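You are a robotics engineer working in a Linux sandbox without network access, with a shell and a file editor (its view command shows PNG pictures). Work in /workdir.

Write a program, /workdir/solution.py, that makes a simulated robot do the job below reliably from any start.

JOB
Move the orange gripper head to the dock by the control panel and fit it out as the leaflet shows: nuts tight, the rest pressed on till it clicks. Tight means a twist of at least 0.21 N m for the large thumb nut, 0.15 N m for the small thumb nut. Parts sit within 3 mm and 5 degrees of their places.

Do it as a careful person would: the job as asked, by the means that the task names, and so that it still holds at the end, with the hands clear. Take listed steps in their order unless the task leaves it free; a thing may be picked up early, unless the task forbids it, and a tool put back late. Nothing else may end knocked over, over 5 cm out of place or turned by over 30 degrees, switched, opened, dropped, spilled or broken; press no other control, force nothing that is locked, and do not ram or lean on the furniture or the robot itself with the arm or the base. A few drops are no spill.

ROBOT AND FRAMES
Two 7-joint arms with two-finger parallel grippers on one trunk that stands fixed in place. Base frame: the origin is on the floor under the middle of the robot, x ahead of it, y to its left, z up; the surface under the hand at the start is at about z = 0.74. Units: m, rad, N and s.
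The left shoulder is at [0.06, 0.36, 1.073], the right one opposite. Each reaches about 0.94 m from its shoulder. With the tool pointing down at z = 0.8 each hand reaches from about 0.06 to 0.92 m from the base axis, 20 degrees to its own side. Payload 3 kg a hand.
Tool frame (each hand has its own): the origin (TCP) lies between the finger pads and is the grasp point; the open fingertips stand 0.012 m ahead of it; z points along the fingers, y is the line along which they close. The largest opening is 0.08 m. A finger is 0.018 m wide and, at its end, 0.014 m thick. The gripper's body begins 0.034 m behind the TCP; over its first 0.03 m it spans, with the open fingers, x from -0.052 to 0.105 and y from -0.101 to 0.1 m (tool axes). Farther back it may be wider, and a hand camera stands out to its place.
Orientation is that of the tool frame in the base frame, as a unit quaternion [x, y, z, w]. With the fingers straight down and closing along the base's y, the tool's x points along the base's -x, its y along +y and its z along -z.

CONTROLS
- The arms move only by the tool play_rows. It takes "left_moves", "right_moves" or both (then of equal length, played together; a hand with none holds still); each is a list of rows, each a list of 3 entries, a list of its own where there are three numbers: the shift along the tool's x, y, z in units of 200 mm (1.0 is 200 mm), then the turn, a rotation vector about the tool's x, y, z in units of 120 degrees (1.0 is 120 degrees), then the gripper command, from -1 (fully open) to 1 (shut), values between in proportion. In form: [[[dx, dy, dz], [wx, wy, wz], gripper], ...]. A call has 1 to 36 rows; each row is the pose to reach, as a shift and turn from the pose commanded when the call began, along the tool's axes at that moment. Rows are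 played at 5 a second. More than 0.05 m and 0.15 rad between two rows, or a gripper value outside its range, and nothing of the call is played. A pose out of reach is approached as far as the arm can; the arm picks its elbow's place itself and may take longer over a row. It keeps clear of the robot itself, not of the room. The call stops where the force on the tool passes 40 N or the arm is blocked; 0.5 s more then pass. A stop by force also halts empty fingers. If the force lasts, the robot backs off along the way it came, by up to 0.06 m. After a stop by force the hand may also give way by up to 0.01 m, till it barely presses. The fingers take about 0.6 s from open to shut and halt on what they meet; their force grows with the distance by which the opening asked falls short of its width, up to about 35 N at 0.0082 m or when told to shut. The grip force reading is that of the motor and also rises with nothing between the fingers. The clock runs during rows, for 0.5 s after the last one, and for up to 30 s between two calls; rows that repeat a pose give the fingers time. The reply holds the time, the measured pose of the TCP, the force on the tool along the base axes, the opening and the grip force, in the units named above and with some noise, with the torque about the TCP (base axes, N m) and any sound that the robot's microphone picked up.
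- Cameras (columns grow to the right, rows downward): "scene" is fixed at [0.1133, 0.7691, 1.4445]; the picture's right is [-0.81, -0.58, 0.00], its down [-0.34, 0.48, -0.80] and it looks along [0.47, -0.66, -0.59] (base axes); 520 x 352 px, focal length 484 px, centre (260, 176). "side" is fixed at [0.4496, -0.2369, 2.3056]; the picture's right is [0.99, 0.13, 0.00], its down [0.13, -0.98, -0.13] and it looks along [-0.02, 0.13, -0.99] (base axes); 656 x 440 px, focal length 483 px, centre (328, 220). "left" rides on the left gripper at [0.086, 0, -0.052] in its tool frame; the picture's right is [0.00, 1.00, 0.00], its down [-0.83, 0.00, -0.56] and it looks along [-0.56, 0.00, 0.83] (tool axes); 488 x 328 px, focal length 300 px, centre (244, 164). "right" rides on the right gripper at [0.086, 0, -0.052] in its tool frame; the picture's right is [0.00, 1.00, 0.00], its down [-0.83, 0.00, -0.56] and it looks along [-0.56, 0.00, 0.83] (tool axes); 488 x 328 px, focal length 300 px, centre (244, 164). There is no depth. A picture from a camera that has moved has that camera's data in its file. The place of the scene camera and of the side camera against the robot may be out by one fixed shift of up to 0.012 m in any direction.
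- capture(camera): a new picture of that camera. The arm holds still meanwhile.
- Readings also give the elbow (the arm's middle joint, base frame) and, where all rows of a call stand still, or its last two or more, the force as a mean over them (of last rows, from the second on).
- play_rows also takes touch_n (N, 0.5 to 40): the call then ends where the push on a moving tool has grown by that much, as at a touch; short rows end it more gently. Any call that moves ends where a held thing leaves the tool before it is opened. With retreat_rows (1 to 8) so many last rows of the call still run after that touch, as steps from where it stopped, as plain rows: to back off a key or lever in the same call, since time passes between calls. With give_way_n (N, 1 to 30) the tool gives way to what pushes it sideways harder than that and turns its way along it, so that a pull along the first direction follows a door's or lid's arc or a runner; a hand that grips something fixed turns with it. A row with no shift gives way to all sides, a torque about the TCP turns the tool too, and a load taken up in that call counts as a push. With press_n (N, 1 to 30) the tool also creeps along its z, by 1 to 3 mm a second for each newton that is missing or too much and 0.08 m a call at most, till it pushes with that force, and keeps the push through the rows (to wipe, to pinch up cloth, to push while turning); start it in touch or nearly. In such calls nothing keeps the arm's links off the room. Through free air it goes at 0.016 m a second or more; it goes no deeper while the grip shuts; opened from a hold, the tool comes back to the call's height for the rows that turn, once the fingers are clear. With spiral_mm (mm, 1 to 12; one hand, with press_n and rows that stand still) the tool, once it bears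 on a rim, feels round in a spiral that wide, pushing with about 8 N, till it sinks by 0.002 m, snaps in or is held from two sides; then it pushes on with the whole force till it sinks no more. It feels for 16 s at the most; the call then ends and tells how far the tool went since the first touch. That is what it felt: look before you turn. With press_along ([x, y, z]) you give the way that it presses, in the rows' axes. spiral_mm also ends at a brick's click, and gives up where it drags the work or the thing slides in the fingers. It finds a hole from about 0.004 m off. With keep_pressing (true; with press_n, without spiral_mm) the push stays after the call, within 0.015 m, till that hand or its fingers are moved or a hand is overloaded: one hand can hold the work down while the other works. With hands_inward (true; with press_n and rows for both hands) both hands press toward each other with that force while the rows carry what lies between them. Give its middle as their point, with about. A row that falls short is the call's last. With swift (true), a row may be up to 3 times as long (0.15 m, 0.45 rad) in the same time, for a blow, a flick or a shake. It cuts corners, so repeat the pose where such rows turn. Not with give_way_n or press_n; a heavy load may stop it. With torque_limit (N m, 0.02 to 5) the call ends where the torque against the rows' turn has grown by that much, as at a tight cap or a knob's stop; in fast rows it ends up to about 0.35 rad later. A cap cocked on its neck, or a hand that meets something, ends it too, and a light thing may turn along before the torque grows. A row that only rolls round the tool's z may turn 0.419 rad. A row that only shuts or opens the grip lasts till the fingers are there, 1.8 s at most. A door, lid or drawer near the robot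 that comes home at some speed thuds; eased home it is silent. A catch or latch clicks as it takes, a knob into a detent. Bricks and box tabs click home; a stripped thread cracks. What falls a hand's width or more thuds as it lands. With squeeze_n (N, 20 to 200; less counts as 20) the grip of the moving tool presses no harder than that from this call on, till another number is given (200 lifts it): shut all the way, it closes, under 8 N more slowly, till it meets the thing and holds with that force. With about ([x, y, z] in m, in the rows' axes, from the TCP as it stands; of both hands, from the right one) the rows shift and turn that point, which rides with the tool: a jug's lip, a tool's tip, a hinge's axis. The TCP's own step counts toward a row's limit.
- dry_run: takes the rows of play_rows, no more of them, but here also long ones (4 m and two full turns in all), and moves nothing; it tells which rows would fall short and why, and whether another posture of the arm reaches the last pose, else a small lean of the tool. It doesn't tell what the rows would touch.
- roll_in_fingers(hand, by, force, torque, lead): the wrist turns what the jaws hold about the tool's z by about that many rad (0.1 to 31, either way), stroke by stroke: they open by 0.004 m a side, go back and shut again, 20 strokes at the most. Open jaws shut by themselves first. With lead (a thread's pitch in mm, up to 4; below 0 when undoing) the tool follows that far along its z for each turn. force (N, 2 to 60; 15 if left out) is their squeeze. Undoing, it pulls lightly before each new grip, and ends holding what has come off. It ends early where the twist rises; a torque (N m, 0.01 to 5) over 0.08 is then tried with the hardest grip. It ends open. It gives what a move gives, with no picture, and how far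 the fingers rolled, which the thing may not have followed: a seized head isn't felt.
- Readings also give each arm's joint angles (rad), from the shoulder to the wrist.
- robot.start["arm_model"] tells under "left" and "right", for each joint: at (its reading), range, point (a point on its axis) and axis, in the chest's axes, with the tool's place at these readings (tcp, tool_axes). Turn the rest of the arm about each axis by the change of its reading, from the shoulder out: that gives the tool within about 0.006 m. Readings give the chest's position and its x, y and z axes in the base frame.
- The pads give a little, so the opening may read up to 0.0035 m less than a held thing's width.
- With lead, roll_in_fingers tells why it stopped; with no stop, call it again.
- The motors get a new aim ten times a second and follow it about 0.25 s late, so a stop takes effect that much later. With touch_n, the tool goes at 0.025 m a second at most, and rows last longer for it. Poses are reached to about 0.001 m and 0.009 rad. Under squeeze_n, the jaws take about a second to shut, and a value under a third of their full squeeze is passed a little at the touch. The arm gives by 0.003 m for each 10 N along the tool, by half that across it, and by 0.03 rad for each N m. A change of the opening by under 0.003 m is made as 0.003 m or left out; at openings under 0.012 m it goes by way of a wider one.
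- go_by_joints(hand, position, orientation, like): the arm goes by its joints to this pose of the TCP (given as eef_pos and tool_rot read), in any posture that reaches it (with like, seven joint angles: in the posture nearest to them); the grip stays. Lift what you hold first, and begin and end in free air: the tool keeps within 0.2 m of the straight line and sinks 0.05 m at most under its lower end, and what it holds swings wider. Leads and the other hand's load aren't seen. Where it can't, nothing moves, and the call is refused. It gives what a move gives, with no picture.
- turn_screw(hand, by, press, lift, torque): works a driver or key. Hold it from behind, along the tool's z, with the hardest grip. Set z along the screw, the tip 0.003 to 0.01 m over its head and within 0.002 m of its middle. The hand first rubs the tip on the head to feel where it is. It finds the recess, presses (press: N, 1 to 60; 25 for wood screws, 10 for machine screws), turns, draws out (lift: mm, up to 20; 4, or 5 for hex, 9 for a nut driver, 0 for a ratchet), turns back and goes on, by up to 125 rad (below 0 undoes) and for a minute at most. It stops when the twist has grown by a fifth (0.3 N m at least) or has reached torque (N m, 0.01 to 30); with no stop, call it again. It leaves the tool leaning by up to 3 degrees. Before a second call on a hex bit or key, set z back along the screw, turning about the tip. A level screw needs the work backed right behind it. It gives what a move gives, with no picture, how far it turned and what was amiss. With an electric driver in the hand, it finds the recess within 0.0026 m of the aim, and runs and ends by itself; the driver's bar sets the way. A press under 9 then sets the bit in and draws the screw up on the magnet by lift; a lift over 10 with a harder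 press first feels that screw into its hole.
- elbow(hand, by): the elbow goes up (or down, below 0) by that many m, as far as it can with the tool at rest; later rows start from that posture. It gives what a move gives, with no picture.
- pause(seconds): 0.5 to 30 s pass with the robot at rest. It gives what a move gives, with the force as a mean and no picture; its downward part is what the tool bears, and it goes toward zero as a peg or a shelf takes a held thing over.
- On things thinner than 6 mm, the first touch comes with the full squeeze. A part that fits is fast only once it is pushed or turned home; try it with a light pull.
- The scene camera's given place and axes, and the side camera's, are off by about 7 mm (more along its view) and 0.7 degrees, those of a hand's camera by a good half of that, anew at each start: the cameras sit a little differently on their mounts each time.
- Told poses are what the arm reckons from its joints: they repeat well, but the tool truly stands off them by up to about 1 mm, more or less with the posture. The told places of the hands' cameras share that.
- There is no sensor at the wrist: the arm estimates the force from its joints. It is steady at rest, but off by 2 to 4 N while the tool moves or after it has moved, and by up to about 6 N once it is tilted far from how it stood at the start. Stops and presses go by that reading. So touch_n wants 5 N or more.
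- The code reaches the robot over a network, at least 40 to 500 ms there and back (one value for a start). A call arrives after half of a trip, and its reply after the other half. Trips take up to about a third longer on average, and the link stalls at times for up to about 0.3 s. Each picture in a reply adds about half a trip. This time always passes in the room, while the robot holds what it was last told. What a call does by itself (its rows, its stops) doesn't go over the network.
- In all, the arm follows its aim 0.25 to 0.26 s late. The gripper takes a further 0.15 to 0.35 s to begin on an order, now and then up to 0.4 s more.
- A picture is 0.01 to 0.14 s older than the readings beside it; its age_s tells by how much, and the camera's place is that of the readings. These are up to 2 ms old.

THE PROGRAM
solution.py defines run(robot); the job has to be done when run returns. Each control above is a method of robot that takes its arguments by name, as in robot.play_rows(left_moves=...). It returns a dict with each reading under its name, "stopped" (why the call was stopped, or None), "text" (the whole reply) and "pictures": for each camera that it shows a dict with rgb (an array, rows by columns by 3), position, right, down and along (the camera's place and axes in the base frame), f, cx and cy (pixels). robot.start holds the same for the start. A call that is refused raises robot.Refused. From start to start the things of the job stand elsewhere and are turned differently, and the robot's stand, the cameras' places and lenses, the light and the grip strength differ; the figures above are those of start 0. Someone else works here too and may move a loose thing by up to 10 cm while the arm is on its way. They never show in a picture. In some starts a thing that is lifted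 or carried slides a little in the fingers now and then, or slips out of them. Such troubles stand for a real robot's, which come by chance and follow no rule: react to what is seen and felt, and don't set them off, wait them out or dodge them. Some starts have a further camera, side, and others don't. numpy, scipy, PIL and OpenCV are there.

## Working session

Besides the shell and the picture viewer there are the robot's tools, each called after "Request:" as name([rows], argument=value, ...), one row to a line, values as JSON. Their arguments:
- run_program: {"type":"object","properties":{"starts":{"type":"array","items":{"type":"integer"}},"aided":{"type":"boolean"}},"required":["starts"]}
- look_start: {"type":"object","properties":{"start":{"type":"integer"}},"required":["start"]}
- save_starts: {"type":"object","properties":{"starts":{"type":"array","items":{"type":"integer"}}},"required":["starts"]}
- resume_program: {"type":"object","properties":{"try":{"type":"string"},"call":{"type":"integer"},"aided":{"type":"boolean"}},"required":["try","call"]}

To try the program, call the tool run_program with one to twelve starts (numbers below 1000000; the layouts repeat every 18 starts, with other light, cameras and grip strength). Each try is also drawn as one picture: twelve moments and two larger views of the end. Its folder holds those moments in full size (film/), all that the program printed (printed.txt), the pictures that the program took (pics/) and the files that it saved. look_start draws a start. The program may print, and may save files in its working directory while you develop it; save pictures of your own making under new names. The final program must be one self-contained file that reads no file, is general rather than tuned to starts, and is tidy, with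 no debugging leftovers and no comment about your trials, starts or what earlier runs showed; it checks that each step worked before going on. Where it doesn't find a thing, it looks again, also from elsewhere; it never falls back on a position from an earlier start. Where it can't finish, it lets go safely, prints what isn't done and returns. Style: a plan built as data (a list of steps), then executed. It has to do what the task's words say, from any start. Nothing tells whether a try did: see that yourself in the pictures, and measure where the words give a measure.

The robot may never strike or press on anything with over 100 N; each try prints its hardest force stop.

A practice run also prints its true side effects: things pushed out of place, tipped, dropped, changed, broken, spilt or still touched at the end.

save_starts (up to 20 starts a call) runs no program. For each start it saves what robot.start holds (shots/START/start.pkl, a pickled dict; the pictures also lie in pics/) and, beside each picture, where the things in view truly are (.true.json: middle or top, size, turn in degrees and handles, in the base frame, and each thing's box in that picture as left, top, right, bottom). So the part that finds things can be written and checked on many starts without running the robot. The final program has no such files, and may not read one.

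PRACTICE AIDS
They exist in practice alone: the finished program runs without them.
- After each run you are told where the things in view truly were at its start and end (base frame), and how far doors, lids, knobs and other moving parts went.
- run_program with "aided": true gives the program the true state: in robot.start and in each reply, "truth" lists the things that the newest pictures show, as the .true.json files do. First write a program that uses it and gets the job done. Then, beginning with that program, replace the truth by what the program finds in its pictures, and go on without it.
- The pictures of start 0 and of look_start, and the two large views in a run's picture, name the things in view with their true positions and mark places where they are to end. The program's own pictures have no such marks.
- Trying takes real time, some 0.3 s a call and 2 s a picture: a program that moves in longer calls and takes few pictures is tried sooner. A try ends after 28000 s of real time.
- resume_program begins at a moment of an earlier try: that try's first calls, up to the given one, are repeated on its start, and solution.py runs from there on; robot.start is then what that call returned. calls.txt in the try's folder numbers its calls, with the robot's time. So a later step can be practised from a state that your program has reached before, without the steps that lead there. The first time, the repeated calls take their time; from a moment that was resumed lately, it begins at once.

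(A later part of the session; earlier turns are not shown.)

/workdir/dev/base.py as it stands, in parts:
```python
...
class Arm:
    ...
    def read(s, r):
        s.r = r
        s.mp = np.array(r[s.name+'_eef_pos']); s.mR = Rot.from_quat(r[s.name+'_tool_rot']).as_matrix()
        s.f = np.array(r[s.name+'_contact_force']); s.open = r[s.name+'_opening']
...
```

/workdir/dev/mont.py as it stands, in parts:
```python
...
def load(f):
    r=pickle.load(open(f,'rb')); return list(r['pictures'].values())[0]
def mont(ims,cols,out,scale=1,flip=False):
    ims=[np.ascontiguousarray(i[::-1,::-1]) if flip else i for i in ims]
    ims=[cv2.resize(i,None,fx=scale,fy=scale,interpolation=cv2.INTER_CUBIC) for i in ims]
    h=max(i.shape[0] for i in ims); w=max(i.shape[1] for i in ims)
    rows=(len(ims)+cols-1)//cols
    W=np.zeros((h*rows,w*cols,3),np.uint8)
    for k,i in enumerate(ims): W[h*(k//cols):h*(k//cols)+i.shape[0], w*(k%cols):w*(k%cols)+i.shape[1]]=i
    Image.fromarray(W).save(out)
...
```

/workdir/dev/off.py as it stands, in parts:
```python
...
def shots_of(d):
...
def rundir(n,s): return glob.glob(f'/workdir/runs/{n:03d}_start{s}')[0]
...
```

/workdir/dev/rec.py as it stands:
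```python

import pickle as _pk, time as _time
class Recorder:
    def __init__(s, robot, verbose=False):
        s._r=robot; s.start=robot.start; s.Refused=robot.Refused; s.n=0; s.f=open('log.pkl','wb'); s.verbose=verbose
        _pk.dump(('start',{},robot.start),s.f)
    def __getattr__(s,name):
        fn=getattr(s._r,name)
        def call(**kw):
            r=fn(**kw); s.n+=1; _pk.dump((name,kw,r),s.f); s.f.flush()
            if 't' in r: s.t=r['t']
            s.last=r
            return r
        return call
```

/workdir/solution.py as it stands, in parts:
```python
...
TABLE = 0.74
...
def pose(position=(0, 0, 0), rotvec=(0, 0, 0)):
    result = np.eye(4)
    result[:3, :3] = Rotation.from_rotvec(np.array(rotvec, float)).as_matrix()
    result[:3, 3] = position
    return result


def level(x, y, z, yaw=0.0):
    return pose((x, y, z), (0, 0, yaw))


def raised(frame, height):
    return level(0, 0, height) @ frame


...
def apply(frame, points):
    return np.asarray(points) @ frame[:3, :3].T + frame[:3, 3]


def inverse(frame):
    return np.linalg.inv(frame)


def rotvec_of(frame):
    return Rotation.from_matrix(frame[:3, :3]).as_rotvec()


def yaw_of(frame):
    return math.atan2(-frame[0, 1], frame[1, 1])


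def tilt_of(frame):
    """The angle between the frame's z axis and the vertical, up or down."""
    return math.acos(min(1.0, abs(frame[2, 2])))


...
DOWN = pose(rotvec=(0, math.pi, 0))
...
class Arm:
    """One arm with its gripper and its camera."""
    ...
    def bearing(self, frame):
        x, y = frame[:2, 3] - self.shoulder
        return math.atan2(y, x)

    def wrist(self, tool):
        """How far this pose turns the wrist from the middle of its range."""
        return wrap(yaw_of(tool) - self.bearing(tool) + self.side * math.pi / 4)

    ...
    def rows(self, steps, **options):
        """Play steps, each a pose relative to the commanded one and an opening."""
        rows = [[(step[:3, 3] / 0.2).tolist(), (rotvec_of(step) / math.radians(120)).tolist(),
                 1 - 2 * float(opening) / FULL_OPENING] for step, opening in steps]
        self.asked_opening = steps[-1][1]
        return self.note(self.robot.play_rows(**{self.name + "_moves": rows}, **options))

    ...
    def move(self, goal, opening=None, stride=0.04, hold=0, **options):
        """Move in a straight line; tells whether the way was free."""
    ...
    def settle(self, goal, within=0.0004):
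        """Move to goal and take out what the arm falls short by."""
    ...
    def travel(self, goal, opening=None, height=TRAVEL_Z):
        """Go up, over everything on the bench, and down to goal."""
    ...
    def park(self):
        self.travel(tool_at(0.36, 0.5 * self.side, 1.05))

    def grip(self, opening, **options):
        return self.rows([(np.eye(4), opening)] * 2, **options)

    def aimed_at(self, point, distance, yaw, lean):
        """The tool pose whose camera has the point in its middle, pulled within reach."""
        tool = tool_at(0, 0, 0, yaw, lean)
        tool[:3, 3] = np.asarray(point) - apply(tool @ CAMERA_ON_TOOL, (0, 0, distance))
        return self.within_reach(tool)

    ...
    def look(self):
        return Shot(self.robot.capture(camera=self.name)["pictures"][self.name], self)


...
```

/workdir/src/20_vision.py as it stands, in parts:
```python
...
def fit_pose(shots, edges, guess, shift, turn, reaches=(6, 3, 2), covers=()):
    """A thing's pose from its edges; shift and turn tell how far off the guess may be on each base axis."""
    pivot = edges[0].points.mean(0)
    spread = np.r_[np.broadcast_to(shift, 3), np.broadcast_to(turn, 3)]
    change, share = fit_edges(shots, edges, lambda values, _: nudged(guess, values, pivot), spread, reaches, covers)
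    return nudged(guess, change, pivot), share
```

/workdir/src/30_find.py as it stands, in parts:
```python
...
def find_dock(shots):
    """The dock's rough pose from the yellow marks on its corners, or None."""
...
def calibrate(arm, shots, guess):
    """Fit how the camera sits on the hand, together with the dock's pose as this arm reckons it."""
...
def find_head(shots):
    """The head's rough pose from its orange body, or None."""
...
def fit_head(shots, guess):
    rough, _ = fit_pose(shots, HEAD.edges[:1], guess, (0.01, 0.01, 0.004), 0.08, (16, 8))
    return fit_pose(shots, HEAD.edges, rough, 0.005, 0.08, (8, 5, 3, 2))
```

View /workdir/start0/pics/000_scene.png

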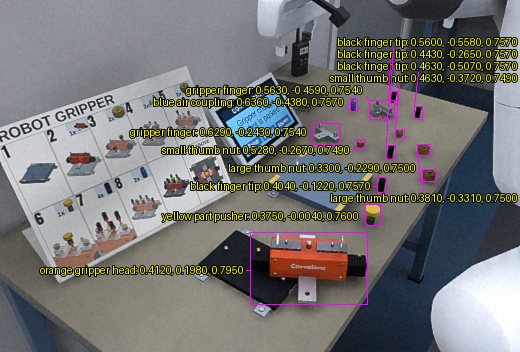

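View /workdir/start0/pics/000_side.png

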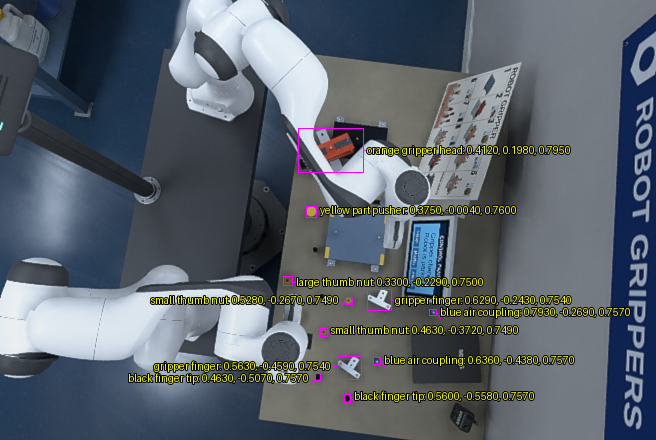

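```bash
cd /workdir && ls tmp pics runs/007_start25 runs/007_start25/*; cat dev/mont.py; cat runs/007_start25/calls.txt | head -30; python3 - <<'E'
import json
d=json.load(open('shots/0/pics/000_side.true.json'))
for k,v in d.items():
    if k!='things': print(k,v)
for x in d['things']: print(x)
E
```

```text
runs/007_start25/calls.txt
runs/007_start25/film.png
runs/007_start25/log.pkl
runs/007_start25/printed.txt
runs/007_start25/solution.py

pics:

runs/007_start25:
calls.txt
film
film.png
log.pkl
pics
printed.txt
solution.py

runs/007_start25/film:
00_0s.png
01_0s.png
02_5s.png
03_5s.png
04_12s.png
05_12s.png
06_17s.png
07_17s.png
08_24s.png
09_24s.png
10_25s.png
11_25s.png

runs/007_start25/pics:
000_left.json
000_left.png
000_right.json
000_right.png
000_scene.json
000_scene.png
000_side.json
000_side.png
002_left.json
002_left.png
004_left.json
004_left.png
008_right.json
008_right.png
011_right.json
011_right.png
013_right.json
013_right.png
016_right.json
016_right.png
018_right.json
018_right.png
020_right.json
020_right.png

tmp:
a.png
b.png
c.png
m5left.npy
m5right.npy
scenes0.png
scenes1.png
t1.py
t10.py
t2.py
t3.py
t4.py
t5.py
t6.py
t7.py
t8.py
t9.py
tab.py
import pickle,sys,numpy as np,cv2
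from PIL import Image
def load(f):
    r=pickle.load(open(f,'rb')); return list(r['pictures'].values())[0]
def mont(ims,cols,out,scale=1,flip=False):
    ims=[np.ascontiguousarray(i[::-1,::-1]) if flip else i for i in ims]
    ims=[cv2.resize(i,None,fx=scale,fy=scale,interpolation=cv2.INTER_CUBIC) for i in ims]
    h=max(i.shape[0] for i in ims); w=max(i.shape[1] for i in ims)
    rows=(len(ims)+cols-1)//cols
    W=np.zeros((h*rows,w*cols,3),np.uint8)
    for k,i in enumerate(ims): W[h*(k//cols):h*(k//cols)+i.shape[0], w*(k%cols):w*(k%cols)+i.shape[1]]=i
    Image.fromarray(W).save(out)
def ray(p,u,v):
    d=np.array(p['along'])+np.array(p['right'])*(u-p['cx'])/p['f']+np.array(p['down'])*(v-p['cy'])/p['f']
    return d
def hit(p,u,v,z):
    d=ray(p,u,v); o=np.array(p['position']); return o+d*(z-o[2])/d[2]
def proj(p,X):
    d=np.asarray(X)-np.array(p['position'])
    z=d@np.array(p['along'])
    return np.stack([p['cx']+p['f']*(d@np.array(p['right']))/z, p['cy']+p['f']*(d@np.array(p['down']))/z],-1)
1 2.1 s play_rows
2 2.5 s capture
3 4.9 s play_rows
4 5.2 s capture
5 7.5 s play_rows
6 9.6 s play_rows
7 10.0 s capture
8 11.8 s play_rows
9 12.2 s capture
10 13.6 s play_rows
11 13.9 s capture
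12 17.1 s play_rows
13 17.4 s capture
14 18.9 s play_rows
15 19.2 s capture
16 21.2 s play_rows
17 21.6 s capture
18 24.4 s play_rows
time_s 0.0
{'name': 'orange gripper head', 'centre': [0.412, 0.198, 0.795], 'size': [0.216, 0.168, 0.087], 'yaw': 31.0, 'tilt': 0, 'foot_top_z': [0.752, 0.839], 'box': [298, 128, 363, 172]}
{'name': 'gripper finger', 'centre': [0.629, -0.243, 0.754], 'size': [0.05, 0.078, 0.028], 'yaw': 71.0, 'tilt': 0, 'foot_top_z': [0.74, 0.768], 'box': [367, 289, 391, 310]}
{'name': 'gripper finger', 'centre': [0.563, -0.459, 0.754], 'size': [0.05, 0.078, 0.028], 'yaw': 64.0, 'tilt': 0, 'foot_top_z': [0.74, 0.768], 'box': [337, 356, 361, 379]}
{'name': 'large thumb nut', 'centre': [0.33, -0.229, 0.75], 'size': [0.03, 0.03, 0.02], 'yaw': 118.0, 'tilt': 0, 'foot_top_z': [0.74, 0.76], 'box': [283, 276, 292, 285]}
{'name': 'large thumb nut', 'centre': [0.381, -0.331, 0.75], 'size': [0.03, 0.03, 0.02], 'yaw': 168.0, 'tilt': 0, 'foot_top_z': [0.74, 0.76]}
{'name': 'small thumb nut', 'centre': [0.528, -0.267, 0.749], 'size': [0.021, 0.021, 0.018], 'yaw': 7.0, 'tilt': 0, 'foot_top_z': [0.74, 0.758], 'box': [345, 297, 352, 304]}
{'name': 'small thumb nut', 'centre': [0.463, -0.372, 0.749], 'size': [0.021, 0.021, 0.018], 'yaw': 95.0, 'tilt': 0, 'foot_top_z': [0.74, 0.758], 'box': [320, 328, 327, 336]}
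{'name': 'yellow part pusher', 'centre': [0.375, -0.004, 0.76], 'size': [0.032, 0.032, 0.04], 'yaw': 165.0, 'tilt': 0, 'foot_top_z': [0.74, 0.78], 'box': [306, 206, 316, 217]}
{'name': 'black finger tip', 'centre': [0.463, -0.507, 0.757], 'size': [0.016, 0.016, 0.034], 'yaw': -161.0, 'tilt': 0, 'foot_top_z': [0.74, 0.774], 'box': [315, 373, 320, 380]}
{'name': 'black finger tip', 'centre': [0.443, -0.265, 0.757], 'size': [0.016, 0.016, 0.034], 'yaw': 82.0, 'tilt': 0, 'foot_top_z': [0.74, 0.774]}
{'name': 'black finger tip', 'centre': [0.404, -0.122, 0.757], 'size': [0.016, 0.016, 0.034], 'yaw': 124.0, 'tilt': 0, 'foot_top_z': [0.74, 0.774]}
{'name': 'black finger tip', 'centre': [0.56, -0.558, 0.757], 'size': [0.016, 0.016, 0.034], 'yaw': -89.0, 'tilt': 0, 'foot_top_z': [0.74, 0.774], 'box': [344, 394, 350, 402]}
{'name': 'blue air coupling', 'centre': [0.636, -0.438, 0.757], 'size': [0.018, 0.018, 0.034], 'yaw': 41.0, 'tilt': 0, 'foot_top_z': [0.74, 0.774], 'box': [373, 357, 380, 364]}
{'name': 'blue air coupling', 'centre': [0.793, -0.269, 0.757], 'size': [0.018, 0.018, 0.034], 'yaw': 155.0, 'tilt': 0, 'foot_top_z': [0.74, 0.774], 'box': [429, 309, 436, 315]}
```

```bash
cd /workdir && cat > dev/e5.py <<'E'
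DOCK_SEARCH=[("left",0.58,0.05),("left",0.70,0.15),("right",0.55,-0.05),("right",0.7,0.0)]
CALIBRATION_VIEWS=[(0,0.6,0.30,0),(0,0.6,0.30,0.11),(1.2,0.3,0.30,0),(1.2,0,0.34,0),(0,0,0.32,0),(-1.2,0,0.34,0),(-1.2,0.45,0.30,0)]
def say(r):
    print('   >>',r['text'][-700:].replace('\n',' | '))
def run(robot):
    robot=Recorder(robot)
    arms={n:Arm(robot,n) for n in('left','right')}
    L,R=arms['left'],arms['right']
    R.park(); shots=[]
    for name,x,y in DOCK_SEARCH[:2]:
        a=arms[name]
        a.travel(a.aimed_at((x,y,TABLE),0.42,0,0.3)); shots.append(a.look())
        dock=find_dock(shots)
        if dock is not None: break
    print('dock',dock[:3,3].round(4),yaw_of(dock))
    for a in (R,L):
        (L if a is R else R).park()
        shots=[]
        for yaw,lean,dist,side in CALIBRATION_VIEWS:
            yaw+=a.bearing(dock)
            g=a.aimed_at(apply(level(*dock[:3,3],yaw),(0,side,0)),dist,yaw,lean)
            a.travel(g); shots.append(a.look())
        a.dock,share=calibrate(a,shots,dock)
        print(a.name,'dock',a.dock[:3,3].round(4),round(yaw_of(a.dock),4),'share',round(share,2),'mount',(a.mount[:3,3]*1000).round(1),(rotvec_of(a.mount)*1000).round(1),robot.t)
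        _pk.dump(('mount',{'arm':a.name,'dock':a.dock},a.mount),robot.f)
    a=L; shots=[]
    for x,y in ((dock[0,3]-0.05,dock[1,3]+0.28),(dock[0,3]+0.05,dock[1,3]+0.2)):
        a.travel(a.aimed_at((x,y,TABLE),0.36,0,0.3)); shots.append(a.look())
    head=find_head(shots)
    print('head',head[:3,3].round(4),yaw_of(head),tilt_of(head))
    grasps=[head@level(0,0,0.049,y)@DOWN for y in (0,math.pi)]
    g=min(grasps,key=lambda g:abs(a.wrist(g)))
    shots=[]
    for dy in (1.0,0):
        a.travel(a.aimed_at(apply(head,(0,0,.03)),0.27,yaw_of(g)+dy*(1 if a.wrist(g)<0 else -1),0.2)); shots.append(a.look())
    head,share=fit_head(shots,head)
    print('head',head[:3,3].round(4),yaw_of(head),tilt_of(head),share)
    grasps=[head@level(0,0,0.049,y)@DOWN for y in (0,math.pi)]
    k=int(np.argmin([abs(a.wrist(g)) for g in grasps])); g=grasps[k]
    a.travel(g@level(0,0,-0.07)); a.look()
    a.settle(g); a.look()
    r=a.grip(0); say(r)
    held=inverse(a.pose)@head
    a.move(raised(a.pose,0.02),stride=0.01); a.move(raised(a.pose,0.05))
    say(a.reply)
    s=a.look()
    fr,share=fit_pose([s],HEAD.edges,s.tool@held,0.003,0.05)
    print('held',held[:3,3].round(4),'->',(inverse(s.tool)@fr)[:3,3].round(4),rotvec_of(inverse(s.tool@held)@fr).round(4),share)
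    held=inverse(s.tool)@fr
    seats=[a.dock@level(0,0,0,y) for y in (math.pi/2,-math.pi/2)]
    seat=min(seats,key=lambda f:abs(a.wrist(f@inverse(held))))
    a.travel(raised(seat,0.03)@inverse(held))
    a.settle(raised(seat,0.03)@inverse(held))
    s=a.look()
    fr,share=fit_pose([s],HEAD.edges,s.tool@held,0.002,0.03)
    print('held',held[:3,3].round(4),'->',(inverse(s.tool)@fr)[:3,3].round(4),rotvec_of(inverse(s.tool@held)@fr).round(4),share)
    held=inverse(s.tool)@fr
    a.settle(raised(seat,0.024)@inverse(held)); a.look()
    print('call',robot.n)
    ok=a.move(raised(seat,-0.002)@inverse(held),stride=0.004,touch_n=8); say(a.reply)
    print(ok,(inverse(seat)@a.pose@held)[:3,3].round(4))
    if (inverse(seat)@a.pose@held)[2,3]>0.003:
        r=a.rows([(np.eye(4),0)]*2,press_n=12,spiral_mm=4); say(r)
        print((inverse(seat)@a.pose@held)[:3,3].round(4))
    a.look()
    a.grip(0.08); a.move(raised(a.pose,0.1)); a.look()
    print(robot.t)
E
cat > dev/b.sh <<'E'
#!/bin/bash
cd /workdir; cat src/*.py dev/rec.py "$@" > solution.py; python3 -m py_compile solution.py && echo built
E
chmod +x dev/b.sh; dev/b.sh dev/e5.py
```

```text
built
```

Request:
run_program(starts=[4,7,0,12], aided=true)

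```text
start 4: the program ran to its end; ended at 97 s after 74 calls; force stops 0; side effects: none; picture: runs/008_start4/film.png
truly, at the start (base frame, m): orange gripper head middle [0.638, 0.252, 0.792], turned 7.0 degrees; gripper finger middle [0.588, -0.271, 0.754], turned 46.0 degrees; gripper finger middle [0.6, -0.424, 0.754], turned 132.0 degrees; large thumb nut middle [0.412, -0.156, 0.75], turned -63.0 degrees; large thumb nut middle [0.388, -0.219, 0.75], turned 33.0 degrees; small thumb nut middle [0.584, -0.083, 0.749], turned 134.0 degrees; small thumb nut middle [0.505, -0.159, 0.749], turned -89.0 degrees; yellow part pusher middle [0.701, 0.078, 0.76], turned -121.0 degrees; black finger tip middle [0.422, -0.362, 0.757], turned -106.0 degrees; black finger tip middle [0.663, -0.275, 0.757], turned 110.0 degrees; black finger tip middle [0.692, -0.375, 0.757], turned 27.0 degrees; black finger tip middle [0.42, 0.043, 0.757], turned 121.0 degrees; blue air coupling middle [0.465, -0.223, 0.757], turned -146.0 degrees; blue air coupling middle [0.68, -0.111, 0.757], turned -45.0 degrees; leaflet middle [0.882, 0.383, 0.873], turned -90.0 degrees
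truly, at the end (base frame, m): orange gripper head middle [0.58, 0.039, 0.803], turned -90.0 degrees; gripper finger middle [0.588, -0.271, 0.754], turned 46.0 degrees; gripper finger middle [0.6, -0.424, 0.754], turned 132.0 degrees; large thumb nut middle [0.412, -0.156, 0.75], turned -63.0 degrees; large thumb nut middle [0.388, -0.219, 0.75], turned 33.0 degrees; small thumb nut middle [0.584, -0.083, 0.749], turned 134.0 degrees; small thumb nut middle [0.505, -0.159, 0.749], turned -89.0 degrees; yellow part pusher middle [0.701, 0.078, 0.76], turned -121.0 degrees; black finger tip middle [0.422, -0.362, 0.757], turned -106.0 degrees; black finger tip middle [0.663, -0.275, 0.757], turned 110.0 degrees; black finger tip middle [0.692, -0.375, 0.757], turned 27.0 degrees; black finger tip middle [0.42, 0.043, 0.757], turned 121.0 degrees; blue air coupling middle [0.465, -0.223, 0.757], turned -146.0 degrees; blue air coupling middle [0.68, -0.111, 0.757], turned -45.0 degrees
9509806 0.1007734056213728 0.8666666666666667
   >> eft_torque: [-0.68, -0.06, -0.3] | left_opening: 0.0558 | left_grasp_force: 35.1 | left_joint angles: [0.414, 0.581, -0.211, 2.035, 0.033, 0.569, 0.33] | left_elbow: [0.288, 0.2788, 1.293] | right_eef_pos: [0.3607, -0.4992, 1.0512] | right_tool_rot: [0.001, 1.0, -0.003, -0.003] | right_contact_force: [-1.9, 0.8, 0.5] | right_mean force: [-1.87, 0.86, 0.46] | right_torque: [-0.25, -0.29, 0.04] | right_opening: 0.08 | right_grasp_force: 0.0 | right_joint angles: [-0.202, -0.688, -0.218, 2.745, -0.166, 1.08, -0.291] | right_elbow: [-0.079, -0.3501, 1.3679] | left joints allow a turn about the tool's z of: [4.538, -2.269] | chest position: [0.0, -0.0002, 1.0728] | chest axes: [[1.0, 0.0, 0.0], [0.0, 1.0, 0.0], [0.0, 0.0, 1.0]]
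   >> orce: [0.8, -0.6, -6.0] | left_torque: [0.36, -0.03, -0.05] | left_opening: 0.0558 | left_grasp_force: 35.2 | left_joint angles: [0.431, 0.431, -0.234, 2.054, 0.0, 0.698, 0.34] | left_elbow: [0.254, 0.2919, 1.326] | right_eef_pos: [0.3608, -0.499, 1.0512] | right_tool_rot: [0.001, 1.0, -0.003, -0.003] | right_contact_force: [-2.3, 0.5, 1.0] | right_torque: [-0.24, -0.33, 0.1] | right_opening: 0.08 | right_grasp_force: 0.0 | right_joint angles: [-0.202, -0.688, -0.218, 2.744, -0.166, 1.08, -0.291] | right_elbow: [-0.079, -0.3501, 1.3679] | left joints allow a turn about the tool's z of: [4.538, -2.269] | chest position: [0.0001, -0.0001, 1.0728] | chest axes: [[1.0, 0.0, -0.0001], [0.0, 1.0, -0.0001], [0.0001, 0.0001, 1.0]]
held [0.0003 0.0006 0.0496] -> [0.0009 0.0003 0.0487] [ 0.0074 -0.0072  0.0026] 0.8090909090909091
held [0.0009 0.0003 0.0487] -> [0.0009 0.0003 0.0487] [-0.0003 -0.0006 -0.0001] 0.7954545454545454
call 69
   >> 85, -0.972] | left_elbow: [0.2731, 0.243, 1.291] | right_eef_pos: [0.3608, -0.4991, 1.0512] | right_tool_rot: [0.001, 1.0, -0.003, -0.003] | right_contact_force: [-1.1, -0.1, 0.0] | right_torque: [-0.12, -0.03, 0.17] | right_opening: 0.08 | right_grasp_force: 0.1 | right_joint angles: [-0.202, -0.688, -0.218, 2.745, -0.166, 1.08, -0.291] | right_elbow: [-0.079, -0.3501, 1.3679] | left joints allow a turn about the tool's z of: [3.142, -3.665] | chest position: [0.0001, -0.0002, 1.0728] | chest axes: [[1.0, 0.0, -0.0001], [0.0, 1.0, 0.0], [0.0001, 0.0, 1.0]] | stopped in row 7 (left hand): the force on the tool changed by as much as was asked; the commanded pose now lies on the row's line, as far along as the tool got
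False [ 0.0002 -0.0001 -0.0002]
96.5

start 7: the program ran to its end; ended at 85 s after 70 calls; force stops 0; side effects: none; picture: runs/008_start7/film.png
truly, at the start (base frame, m): orange gripper head middle [0.566, 0.351, 0.792], turned -136.0 degrees; gripper finger middle [0.791, -0.146, 0.754], turned 177.0 degrees; gripper finger middle [0.739, -0.243, 0.754], turned 4.0 degrees; large thumb nut middle [0.573, -0.066, 0.75], turned 135.0 degrees; large thumb nut middle [0.474, -0.11, 0.75], turned -97.0 degrees; small thumb nut middle [0.776, 0.005, 0.749], turned 47.0 degrees; small thumb nut middle [0.71, -0.047, 0.749], turned 109.0 degrees; yellow part pusher middle [0.643, 0.037, 0.76], turned 176.0 degrees; black finger tip middle [0.621, -0.077, 0.757], turned -53.0 degrees; black finger tip middle [0.729, -0.173, 0.757], turned 39.0 degrees; black finger tip middle [0.543, 0.077, 0.757], turned 20.0 degrees; black finger tip middle [0.828, 0.04, 0.757], turned 114.0 degrees; blue air coupling middle [0.856, -0.212, 0.757], turned 122.0 degrees; blue air coupling middle [0.727, -0.12, 0.757], turned -97.0 degrees; leaflet middle [0.983, 0.483, 0.873], turned -82.0 degrees
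truly, at the end (base frame, m): orange gripper head middle [0.681, 0.139, 0.803], turned -90.0 degrees; gripper finger middle [0.791, -0.146, 0.754], turned 177.0 degrees; gripper finger middle [0.739, -0.243, 0.754], turned 4.0 degrees; large thumb nut middle [0.573, -0.066, 0.75], turned 135.0 degrees; large thumb nut middle [0.474, -0.11, 0.75], turned -97.0 degrees; small thumb nut middle [0.776, 0.005, 0.749], turned 47.0 degrees; small thumb nut middle [0.71, -0.047, 0.749], turned 109.0 degrees; yellow part pusher middle [0.643, 0.037, 0.76], turned 176.0 degrees; black finger tip middle [0.621, -0.077, 0.757], turned -53.0 degrees; black finger tip middle [0.729, -0.173, 0.757], turned 39.0 degrees; black finger tip middle [0.543, 0.077, 0.757], turned 20.0 degrees; black finger tip middle [0.828, 0.04, 0.757], turned 114.0 degrees; blue air coupling middle [0.856, -0.212, 0.757], turned 122.0 degrees; blue air coupling middle [0.727, -0.12, 0.757], turned -97.0 degrees
09914604681892066 0.8502495840266223
   >> left_torque: [-0.12, -0.01, -0.09] | left_opening: 0.056 | left_grasp_force: 37.1 | left_joint angles: [0.162, 0.41, -0.129, 2.354, -0.134, 0.387, -2.206] | left_elbow: [0.2599, 0.338, 1.33] | right_eef_pos: [0.3573, -0.4976, 1.0528] | right_tool_rot: [0.002, 1.0, -0.001, -0.004] | right_contact_force: [-0.6, 0.5, 0.3] | right_mean force: [-0.55, 0.58, 0.31] | right_torque: [0.09, -0.23, 0.07] | right_opening: 0.08 | right_grasp_force: 0.1 | right_joint angles: [-0.12, -0.716, -0.297, 2.745, -0.222, 1.105, -0.241] | right_elbow: [-0.089, -0.366, 1.3629] | left joints allow a turn about the tool's z of: [2.094, -5.061] | chest position: [-0.0, -0.0002, 1.073] | chest axes: [[1.0, 0.0, 0.0], [0.0, 1.0, 0.0], [0.0, 0.0, 1.0]]
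   >> orce: [0.6, 1.0, -6.1] | left_torque: [-0.18, 0.18, -0.12] | left_opening: 0.056 | left_grasp_force: 36.9 | left_joint angles: [0.154, 0.232, -0.122, 2.374, -0.141, 0.548, -2.217] | left_elbow: [0.2122, 0.3458, 1.3619] | right_eef_pos: [0.3572, -0.4975, 1.0528] | right_tool_rot: [0.002, 1.0, -0.001, -0.004] | right_contact_force: [-0.8, 0.1, -0.6] | right_torque: [0.18, -0.12, -0.01] | right_opening: 0.08 | right_grasp_force: 0.0 | right_joint angles: [-0.12, -0.714, -0.297, 2.745, -0.222, 1.105, -0.241] | right_elbow: [-0.089, -0.366, 1.3629] | left joints allow a turn about the tool's z of: [1.571, -5.061] | chest position: [-0.0001, -0.0002, 1.073] | chest axes: [[1.0, 0.0, 0.0001], [0.0, 1.0, 0.0], [-0.0001, 0.0, 1.0]]
held [-0.0002 -0.0001  0.0497] -> [-0.0002 -0.0007  0.0485] [0.0065 0.007  0.0008] 0.7783018867924528
held [-0.0002 -0.0007  0.0485] -> [-0.0002 -0.0007  0.0485] [ 0.0003  0.001  -0.0009] 0.7699530516431925
call 65
   >> , 0.677, -1.246] | left_elbow: [0.3079, 0.2658, 1.263] | right_eef_pos: [0.3576, -0.4976, 1.0527] | right_tool_rot: [0.002, 1.0, -0.001, -0.004] | right_contact_force: [1.0, 1.1, -0.5] | right_torque: [0.01, 0.19, 0.01] | right_opening: 0.08 | right_grasp_force: 0.1 | right_joint angles: [-0.12, -0.714, -0.297, 2.745, -0.222, 1.105, -0.241] | right_elbow: [-0.089, -0.366, 1.3631] | left joints allow a turn about the tool's z of: [2.967, -3.84] | chest position: [0.0001, -0.0002, 1.073] | chest axes: [[1.0, 0.0, -0.0001], [0.0, 1.0, 0.0], [0.0001, 0.0, 1.0]] | stopped in row 7 (left hand): the force on the tool changed by as much as was asked; the commanded pose now lies on the row's line, as far along as the tool got
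False [-0.0001  0.0002  0.0003]
85.1

start 0: the program ran to its end; ended at 83 s after 70 calls; force stops 0; side effects: none; picture: runs/008_start0/film.png
truly, at the start (base frame, m): orange gripper head middle [0.412, 0.198, 0.795], turned 31.0 degrees; gripper finger middle [0.629, -0.243, 0.754], turned 71.0 degrees; gripper finger middle [0.563, -0.459, 0.754], turned 64.0 degrees; large thumb nut middle [0.33, -0.229, 0.75], turned 118.0 degrees; large thumb nut middle [0.381, -0.331, 0.75], turned 168.0 degrees; small thumb nut middle [0.528, -0.267, 0.749], turned 7.0 degrees; small thumb nut middle [0.463, -0.372, 0.749], turned 95.0 degrees; yellow part pusher middle [0.375, -0.004, 0.76], turned 165.0 degrees; black finger tip middle [0.463, -0.507, 0.757], turned -161.0 degrees; black finger tip middle [0.443, -0.265, 0.757], turned 82.0 degrees; black finger tip middle [0.404, -0.122, 0.757], turned 124.0 degrees; black finger tip middle [0.56, -0.558, 0.757], turned -89.0 degrees; blue air coupling middle [0.636, -0.438, 0.757], turned 41.0 degrees; blue air coupling middle [0.793, -0.269, 0.757], turned 155.0 degrees
truly, at the end (base frame, m): orange gripper head middle [0.53, -0.06, 0.803], turned 90.0 degrees; gripper finger middle [0.629, -0.243, 0.754], turned 71.0 degrees; gripper finger middle [0.563, -0.459, 0.754], turned 64.0 degrees; large thumb nut middle [0.33, -0.229, 0.75], turned 118.0 degrees; large thumb nut middle [0.381, -0.331, 0.75], turned 168.0 degrees; small thumb nut middle [0.528, -0.267, 0.749], turned 7.0 degrees; small thumb nut middle [0.463, -0.372, 0.749], turned 95.0 degrees; yellow part pusher middle [0.375, -0.004, 0.76], turned 165.0 degrees; black finger tip middle [0.463, -0.507, 0.757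], turned -161.0 degrees; black finger tip middle [0.443, -0.265, 0.757], turned 82.0 degrees; black finger tip middle [0.404, -0.122, 0.757], turned 124.0 degrees; black finger tip middle [0.56, -0.558, 0.757], turned -89.0 degrees; blue air coupling middle [0.636, -0.438, 0.757], turned 41.0 degrees; blue air coupling middle [0.793, -0.269, 0.757], turned 155.0 degrees; leaflet middle [0.82, 0.266, 0.873], turned -103.0 degrees
.0019402655077684573 0.888
   >> left_torque: [0.05, -0.09, -0.04] | left_opening: 0.056 | left_grasp_force: 35.2 | left_joint angles: [0.799, 0.213, -0.298, 2.737, 0.295, 0.213, -2.384] | left_elbow: [0.1779, 0.2739, 1.365] | right_eef_pos: [0.3597, -0.5002, 1.0492] | right_tool_rot: [0.0, 1.0, 0.002, 0.0] | right_contact_force: [-2.8, 0.3, 1.1] | right_mean force: [-2.81, 0.27, 1.15] | right_torque: [-0.05, -0.31, 0.12] | right_opening: 0.08 | right_grasp_force: 0.0 | right_joint angles: [-0.328, -0.675, -0.106, 2.752, -0.073, 1.065, -0.377] | right_elbow: [-0.0689, -0.3248, 1.3711] | left joints allow a turn about the tool's z of: [2.269, -5.061] | chest position: [0.0001, 0.0001, 1.073] | chest axes: [[1.0, 0.0, 0.0], [0.0, 1.0, 0.0], [0.0, 0.0, 1.0]]
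   >> act_force: [-1.6, -1.3, -4.8] | left_torque: [0.18, -0.16, -0.03] | left_opening: 0.056 | left_grasp_force: 35.2 | left_joint angles: [0.855, -0.056, -0.436, 2.768, -0.059, 0.428, -2.128] | left_elbow: [0.124, 0.34, 1.3929] | right_eef_pos: [0.36, -0.5003, 1.049] | right_tool_rot: [0.0, 1.0, 0.002, 0.0] | right_contact_force: [-3.5, 0.4, 1.2] | right_torque: [-0.11, -0.3, 0.07] | right_opening: 0.08 | right_grasp_force: 0.0 | right_joint angles: [-0.328, -0.675, -0.106, 2.752, -0.073, 1.065, -0.377] | right_elbow: [-0.0689, -0.3248, 1.3711] | left joints allow a turn about the tool's z of: [1.571, -4.189] | chest position: [0.0004, -0.0, 1.073] | chest axes: [[1.0, 0.0, -0.0003], [0.0, 1.0, 0.0001], [0.0003, -0.0001, 1.0]]
held [-0.0003 -0.0002  0.0485] -> [-0.0002  0.0006  0.0477] [-0.0074  0.0074  0.0016] 0.7928994082840237
held [-0.0002  0.0006  0.0477] -> [-0.0002  0.0006  0.0476] [ 0.0003  0.0001 -0.0005] 0.7751479289940828
call 65
   >> ] | left_contact_force: [0.0, 0.1, 0.3] | left_torque: [-0.33, -0.05, -0.2] | left_opening: 0.056 | left_grasp_force: 35.2 | left_joint angles: [0.981, 0.653, -0.258, 1.883, 0.258, 0.642, -1.011] | left_elbow: [0.2189, 0.159, 1.2759] | right_eef_pos: [0.3601, -0.5003, 1.0492] | right_tool_rot: [0.0, 1.0, 0.002, 0.0] | right_contact_force: [-3.2, 0.5, 2.2] | right_torque: [-0.09, -0.21, 0.01] | right_opening: 0.08 | right_grasp_force: 0.0 | right_joint angles: [-0.328, -0.674, -0.106, 2.751, -0.073, 1.063, -0.375] | right_elbow: [-0.0689, -0.3248, 1.3711] | left joints allow a turn about the tool's z of: [3.316, -3.491] | chest position: [0.0001, 0.0001, 1.073] | chest axes: [[1.0, 0.0, 0.0], [0.0, 1.0, 0.0], [0.0, 0.0, 1.0]]
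True [-0.0001 -0.0005 -0.0001]
83.1

start 12: the program ran to its end; ended at 94 s after 69 calls; force stops 0; side effects: none; picture: runs/008_start12/film.png
truly, at the start (base frame, m): orange gripper head middle [0.574, 0.343, 0.793], turned -115.0 degrees; gripper finger middle [0.586, -0.207, 0.754], turned 80.0 degrees; gripper finger middle [0.724, -0.514, 0.754], turned -129.0 degrees; large thumb nut middle [0.414, -0.041, 0.75], turned -110.0 degrees; large thumb nut middle [0.586, -0.287, 0.75], turned 48.0 degrees; small thumb nut middle [0.475, -0.204, 0.749], turned -143.0 degrees; small thumb nut middle [0.409, -0.21, 0.749], turned -30.0 degrees; yellow part pusher middle [0.545, 0.085, 0.76], turned 16.0 degrees; black finger tip middle [0.659, -0.319, 0.757], turned 174.0 degrees; black finger tip middle [0.627, -0.419, 0.757], turned -27.0 degrees; black finger tip middle [0.73, -0.355, 0.757], turned -65.0 degrees; black finger tip middle [0.399, -0.461, 0.757], turned 129.0 degrees; blue air coupling middle [0.76, -0.292, 0.757], turned 177.0 degrees; blue air coupling middle [0.542, -0.439, 0.757], turned 21.0 degrees; leaflet middle [0.888, 0.286, 0.873], turned -97.0 degrees
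truly, at the end (base frame, m): orange gripper head middle [0.581, -0.06, 0.803], turned -90.0 degrees; gripper finger middle [0.586, -0.207, 0.754], turned 80.0 degrees; gripper finger middle [0.724, -0.514, 0.754], turned -129.0 degrees; large thumb nut middle [0.414, -0.041, 0.75], turned -110.0 degrees; large thumb nut middle [0.586, -0.287, 0.75], turned 48.0 degrees; small thumb nut middle [0.475, -0.204, 0.749], turned -143.0 degrees; small thumb nut middle [0.409, -0.21, 0.749], turned -30.0 degrees; yellow part pusher middle [0.545, 0.085, 0.76], turned 16.0 degrees; black finger tip middle [0.659, -0.319, 0.757], turned 174.0 degrees; black finger tip middle [0.627, -0.419, 0.757], turned -27.0 degrees; black finger tip middle [0.73, -0.355, 0.757], turned -65.0 degrees; black finger tip middle [0.399, -0.461, 0.757], turned 129.0 degrees; blue air coupling middle [0.76, -0.292, 0.757], turned 177.0 degrees; blue air coupling middle [0.542, -0.439, 0.757], turned 21.0 degrees
25807916669186 0.8881685575364667
   >> _torque: [-0.41, 0.4, -0.04] | left_opening: 0.056 | left_grasp_force: 38.2 | left_joint angles: [0.145, 0.421, -0.101, 2.323, 0.316, 0.419, -2.243] | left_elbow: [0.263, 0.3391, 1.328] | right_eef_pos: [0.3579, -0.4989, 1.0513] | right_tool_rot: [0.004, 1.0, -0.001, -0.002] | right_contact_force: [-1.1, 1.0, -2.4] | right_mean force: [-1.11, 0.98, -2.52] | right_torque: [-0.17, 0.1, 0.06] | right_opening: 0.08 | right_grasp_force: 0.0 | right_joint angles: [-0.347, -0.686, -0.086, 2.754, -0.065, 1.075, -0.374] | right_elbow: [-0.0711, -0.32, 1.3699] | left joints allow a turn about the tool's z of: [2.269, -4.887] | chest position: [-0.0002, 0.0001, 1.0731] | chest axes: [[1.0, 0.0, 0.0], [0.0, 1.0, 0.0], [0.0, 0.0, 1.0]]
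   >> orce: [2.5, 1.0, -4.6] | left_torque: [-0.04, 0.27, -0.01] | left_opening: 0.056 | left_grasp_force: 38.2 | left_joint angles: [0.171, 0.244, -0.145, 2.347, 0.222, 0.567, -2.162] | left_elbow: [0.2149, 0.345, 1.36] | right_eef_pos: [0.3582, -0.4988, 1.0512] | right_tool_rot: [0.004, 1.0, -0.001, -0.002] | right_contact_force: [-0.5, 0.4, -1.9] | right_torque: [-0.18, 0.12, 0.02] | right_opening: 0.08 | right_grasp_force: 0.1 | right_joint angles: [-0.347, -0.686, -0.086, 2.752, -0.065, 1.075, -0.374] | right_elbow: [-0.0711, -0.32, 1.3699] | left joints allow a turn about the tool's z of: [1.571, -4.712] | chest position: [-0.0, 0.0002, 1.0731] | chest axes: [[1.0, 0.0, -0.0002], [0.0, 1.0, -0.0001], [0.0002, 0.0001, 1.0]]
held [-0.0003  0.0004  0.049 ] -> [-0.0004 -0.0004  0.0481] [ 0.0041  0.0087 -0.0026] 0.7920353982300885
held [-0.0004 -0.0004  0.0481] -> [-0.0004 -0.0004  0.0481] [ 0.0003 -0.0004  0.0001] 0.7920353982300885
call 64
   >> 709, -0.883] | left_elbow: [0.2701, 0.1902, 1.256] | right_eef_pos: [0.358, -0.4989, 1.0511] | right_tool_rot: [0.004, 1.0, -0.001, -0.002] | right_contact_force: [0.0, -0.6, -0.1] | right_torque: [-0.11, 0.11, 0.05] | right_opening: 0.08 | right_grasp_force: 0.0 | right_joint angles: [-0.346, -0.686, -0.086, 2.754, -0.065, 1.073, -0.374] | right_elbow: [-0.0711, -0.32, 1.3699] | left joints allow a turn about the tool's z of: [3.142, -3.491] | chest position: [-0.0001, 0.0001, 1.0731] | chest axes: [[1.0, 0.0, -0.0001], [0.0, 1.0, 0.0], [0.0001, 0.0, 1.0]] | stopped in row 7 (left hand): the force on the tool changed by as much as was asked; the commanded pose now lies on the row's line, as far along as the tool got
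False [-0.0002  0.0002  0.0007]
94.0
```

```bash
cd /workdir && for s in 4 7 0 12; do grep -E "dock|^head" runs/008_start$s/printed.txt | cut -c1-150; done; ls runs/008_start4/pics | grep png | tail -8; python3 - <<'E'
exec(open('/workdir/dev/off.py').read())
arms,shots,log=shots_of(rundir(8,4))
print(log[70][2]['text'] if log[70][0]!='capture' else log[71][2]['text'])
print([k for k in log[71][2].keys()])
mont([s.rgb.astype(np.uint8) for s in shots[-9:]],3,'tmp/a.png')
E
```

```text
dock [0.5804 0.0465 0.76  ] 0.008686114921724108
right dock [0.5801 0.0405 0.76  ] 0.0097 share 0.95 mount [-0.4 -1.4  2.6] [-3.7 10.8 -5. ] 24.9
left dock [0.5798 0.0408 0.7605] 0.0 share 0.97 mount [-4.8  2.  -1.8] [ 2.9 -4.3  5.9] 48.5
head [0.6376 0.2566 0.7491] 0.12307811231299431 0.09903351918830244
head [0.6377 0.2572 0.7482] 0.12410464849509806 0.1007734056213728 0.8666666666666667
dock [0.6813 0.1418 0.76  ] 0.005455355156334107
right dock [0.6801 0.1406 0.7592] 0.0016 share 0.98 mount [-1.2 -2.6 -2.9] [ 3.4 -2.9 -5.9] 24.2
left dock [0.6799 0.1403 0.7597] 0.0054 share 0.98 mount [ 3.5 -1.9  2.2] [ 0.1 -7.7 -1.7] 45.1
head [0.566  0.3547 0.748 ] 0.772384288171884 0.09790020248040428
head [0.566  0.3565 0.7475] 0.7722889575290413 0.09914604681892066 0.8502495840266223
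dock [ 0.5296 -0.0704  0.76  ] 0.000974096296661564
right dock [ 0.5301 -0.0596  0.7601] -0.0088 share 0.95 mount [-2.4  0.2 -0.7] [-4.2 -5.2  3.9] 23.4
left dock [ 0.5297 -0.0605  0.7596] 0.0005 share 0.98 mount [ 3.4 -1.7 13.9] [-1.9  4.7  0.5] 42.6
head [0.4114 0.1982 0.7519] 0.5394868918383474 0.002747808185515338
head [0.4116 0.1979 0.7507] 0.5410680801690596 0.0019402655077684573 0.888
dock [ 0.5789 -0.0611  0.76  ] 0.001205140391462134
right dock [ 0.5797 -0.0604  0.7612] -0.0097 share 0.93 mount [ 1.5 -0.3  1.5] [-0.4 -7.2  9.4] 25.5
left dock [ 0.5803 -0.0594  0.7602] 0.0072 share 0.9 mount [-1.6  0.2  0.4] [-2.5  7.1 -6.1] 48.3
head [0.573  0.3399 0.7501] 1.1410922783761306 0.08679989397642467
head [0.5738 0.3391 0.7496] 1.1412845748740612 0.08525807916669186 0.8881685575364667
050_left.png
054_left.png
061_left.png
065_left.png
076_left.png
083_left.png
086_left.png
089_left.png
t: 90.7
left_eef_pos: [0.5801, 0.0391, 0.8332]
left_tool_rot: [0.708, 0.706, 0.001, -0.005]
left_contact_force: [0.8, 2.0, -5.6]
left_torque: [0.05, -0.01, -0.24]
left_opening: 0.0558
left_grasp_force: 34.3
left_joint angles: [0.483, 0.536, 0.07, 1.977, -0.068, 0.639, -0.974]
left_elbow: [0.2629, 0.2469, 1.3032]
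right_eef_pos: [0.3608, -0.4991, 1.0511]
right_tool_rot: [0.001, 1.0, -0.003, -0.003]
right_contact_force: [-1.1, -0.2, 0.1]
right_torque: [-0.1, -0.03, 0.17]
right_opening: 0.08
right_grasp_force: 0.1
right_joint angles: [-0.202, -0.688, -0.218, 2.745, -0.166, 1.08, -0.291]
right_elbow: [-0.079, -0.3501, 1.3679]
left joints allow a turn about the tool's z of: [3.142, -3.665]
chest position: [0.0001, -0.0002, 1.0728]
chest axes: [[1.0, 0.0, -0.0001], [0.0, 1.0, 0.0], [0.0001, 0.0, 1.0]]
['stopped', 'text', 'taken', 'truth', 'pictures']
```

View /workdir/tmp/a.png

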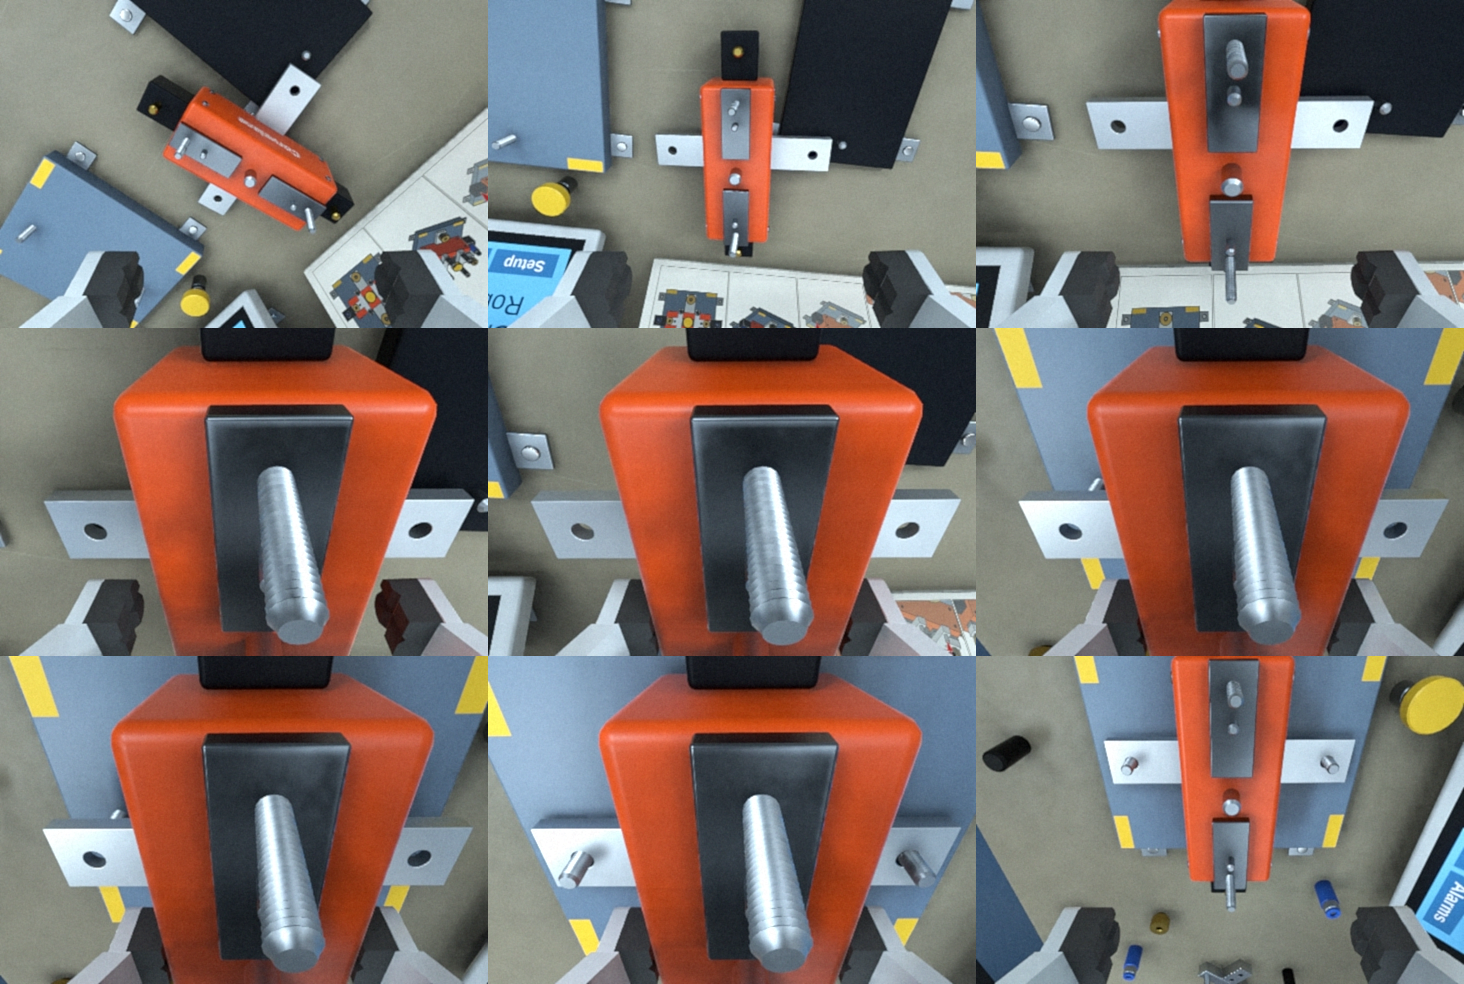

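```bash
cd /workdir && ls runs/008_start4/film runs/008_start0/film; python3 - <<'E'
exec(open('/workdir/dev/off.py').read())
from PIL import Image
ims=[]
for s in (4,0):
    im=np.array(Image.open(f'runs/008_start{s}/film.png').convert('RGB')); print(im.shape)
    ims.append(im[int(im.shape[0]*.58):])
mont(ims,1,'tmp/a.png')
E
```

```text
runs/008_start0/film:
00_0s.png
01_6s.png
02_16s.png
03_22s.png
04_30s.png
05_43s.png
06_49s.png
07_61s.png
08_66s.png
09_72s.png
10_83s.png
11_83s.png

runs/008_start4/film:
00_0s.png
01_8s.png
02_21s.png
03_30s.png
04_41s.png
05_47s.png
06_58s.png
07_63s.png
08_75s.png
09_81s.png
10_93s.png
11_97s.png
(1000, 1280, 3)
(1000, 1280, 3)
```

View /workdir/tmp/a.png

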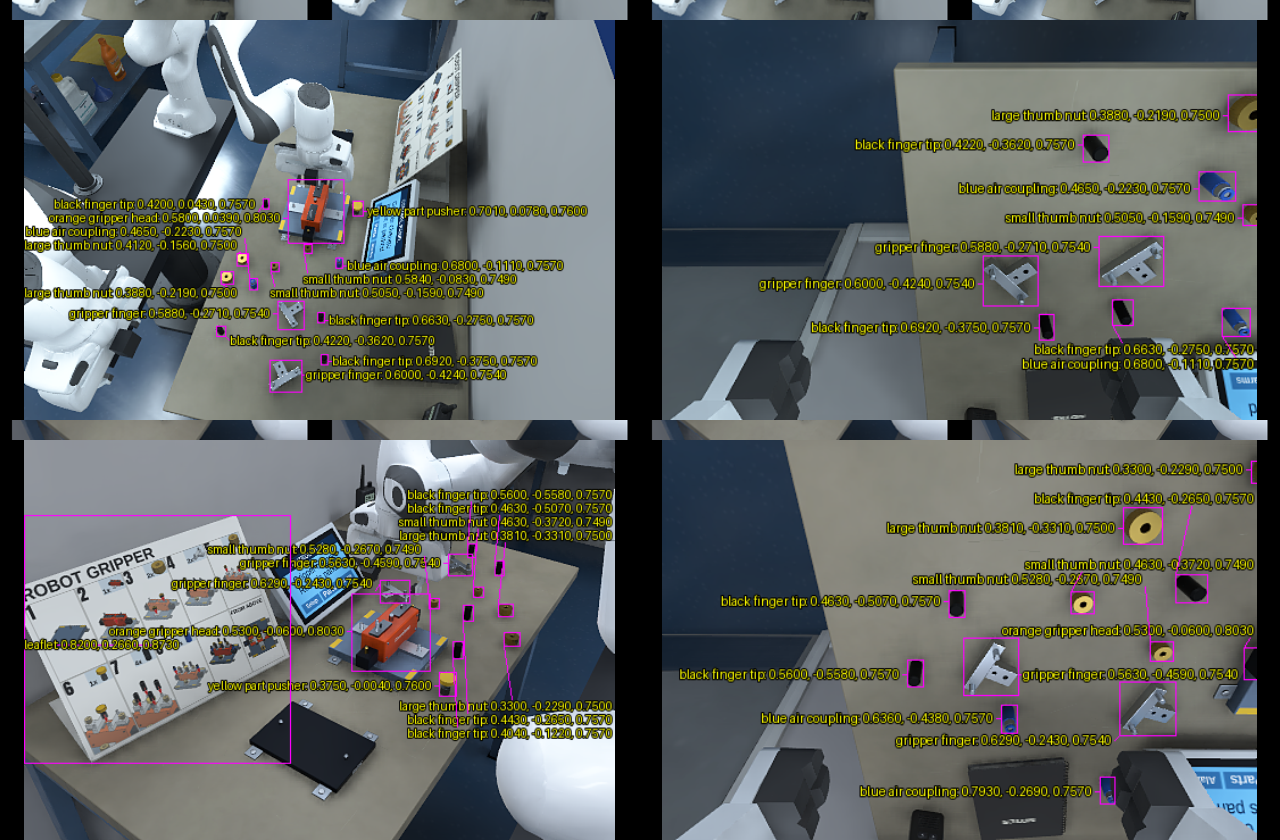

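```bash
cd /workdir && python3 - <<'E'
exec(open('/workdir/dev/off.py').read())
from mont import load
ims=[]
for s in (7,12):
    arms,shots,log=shots_of(rundir(8,s))
    ims+= [shots[k].rgb.astype(np.uint8) for k in (-11,-10,-9)]
for k in (0,1,2):
    pass
mont(ims,3,'tmp/a.png',flip=True)
print(sorted(os.listdir('runs/003_start3'))[:40])
E
```

```text
['a0.pkl', 'a1.pkl', 'a10.pkl', 'a2.pkl', 'a3.pkl', 'a4.pkl', 'a5.pkl', 'a6.pkl', 'a7.pkl', 'a8.pkl', 'a9.pkl', 'calls.txt', 'film', 'film.png', 'pics', 'printed.txt', 'solution.py']
```

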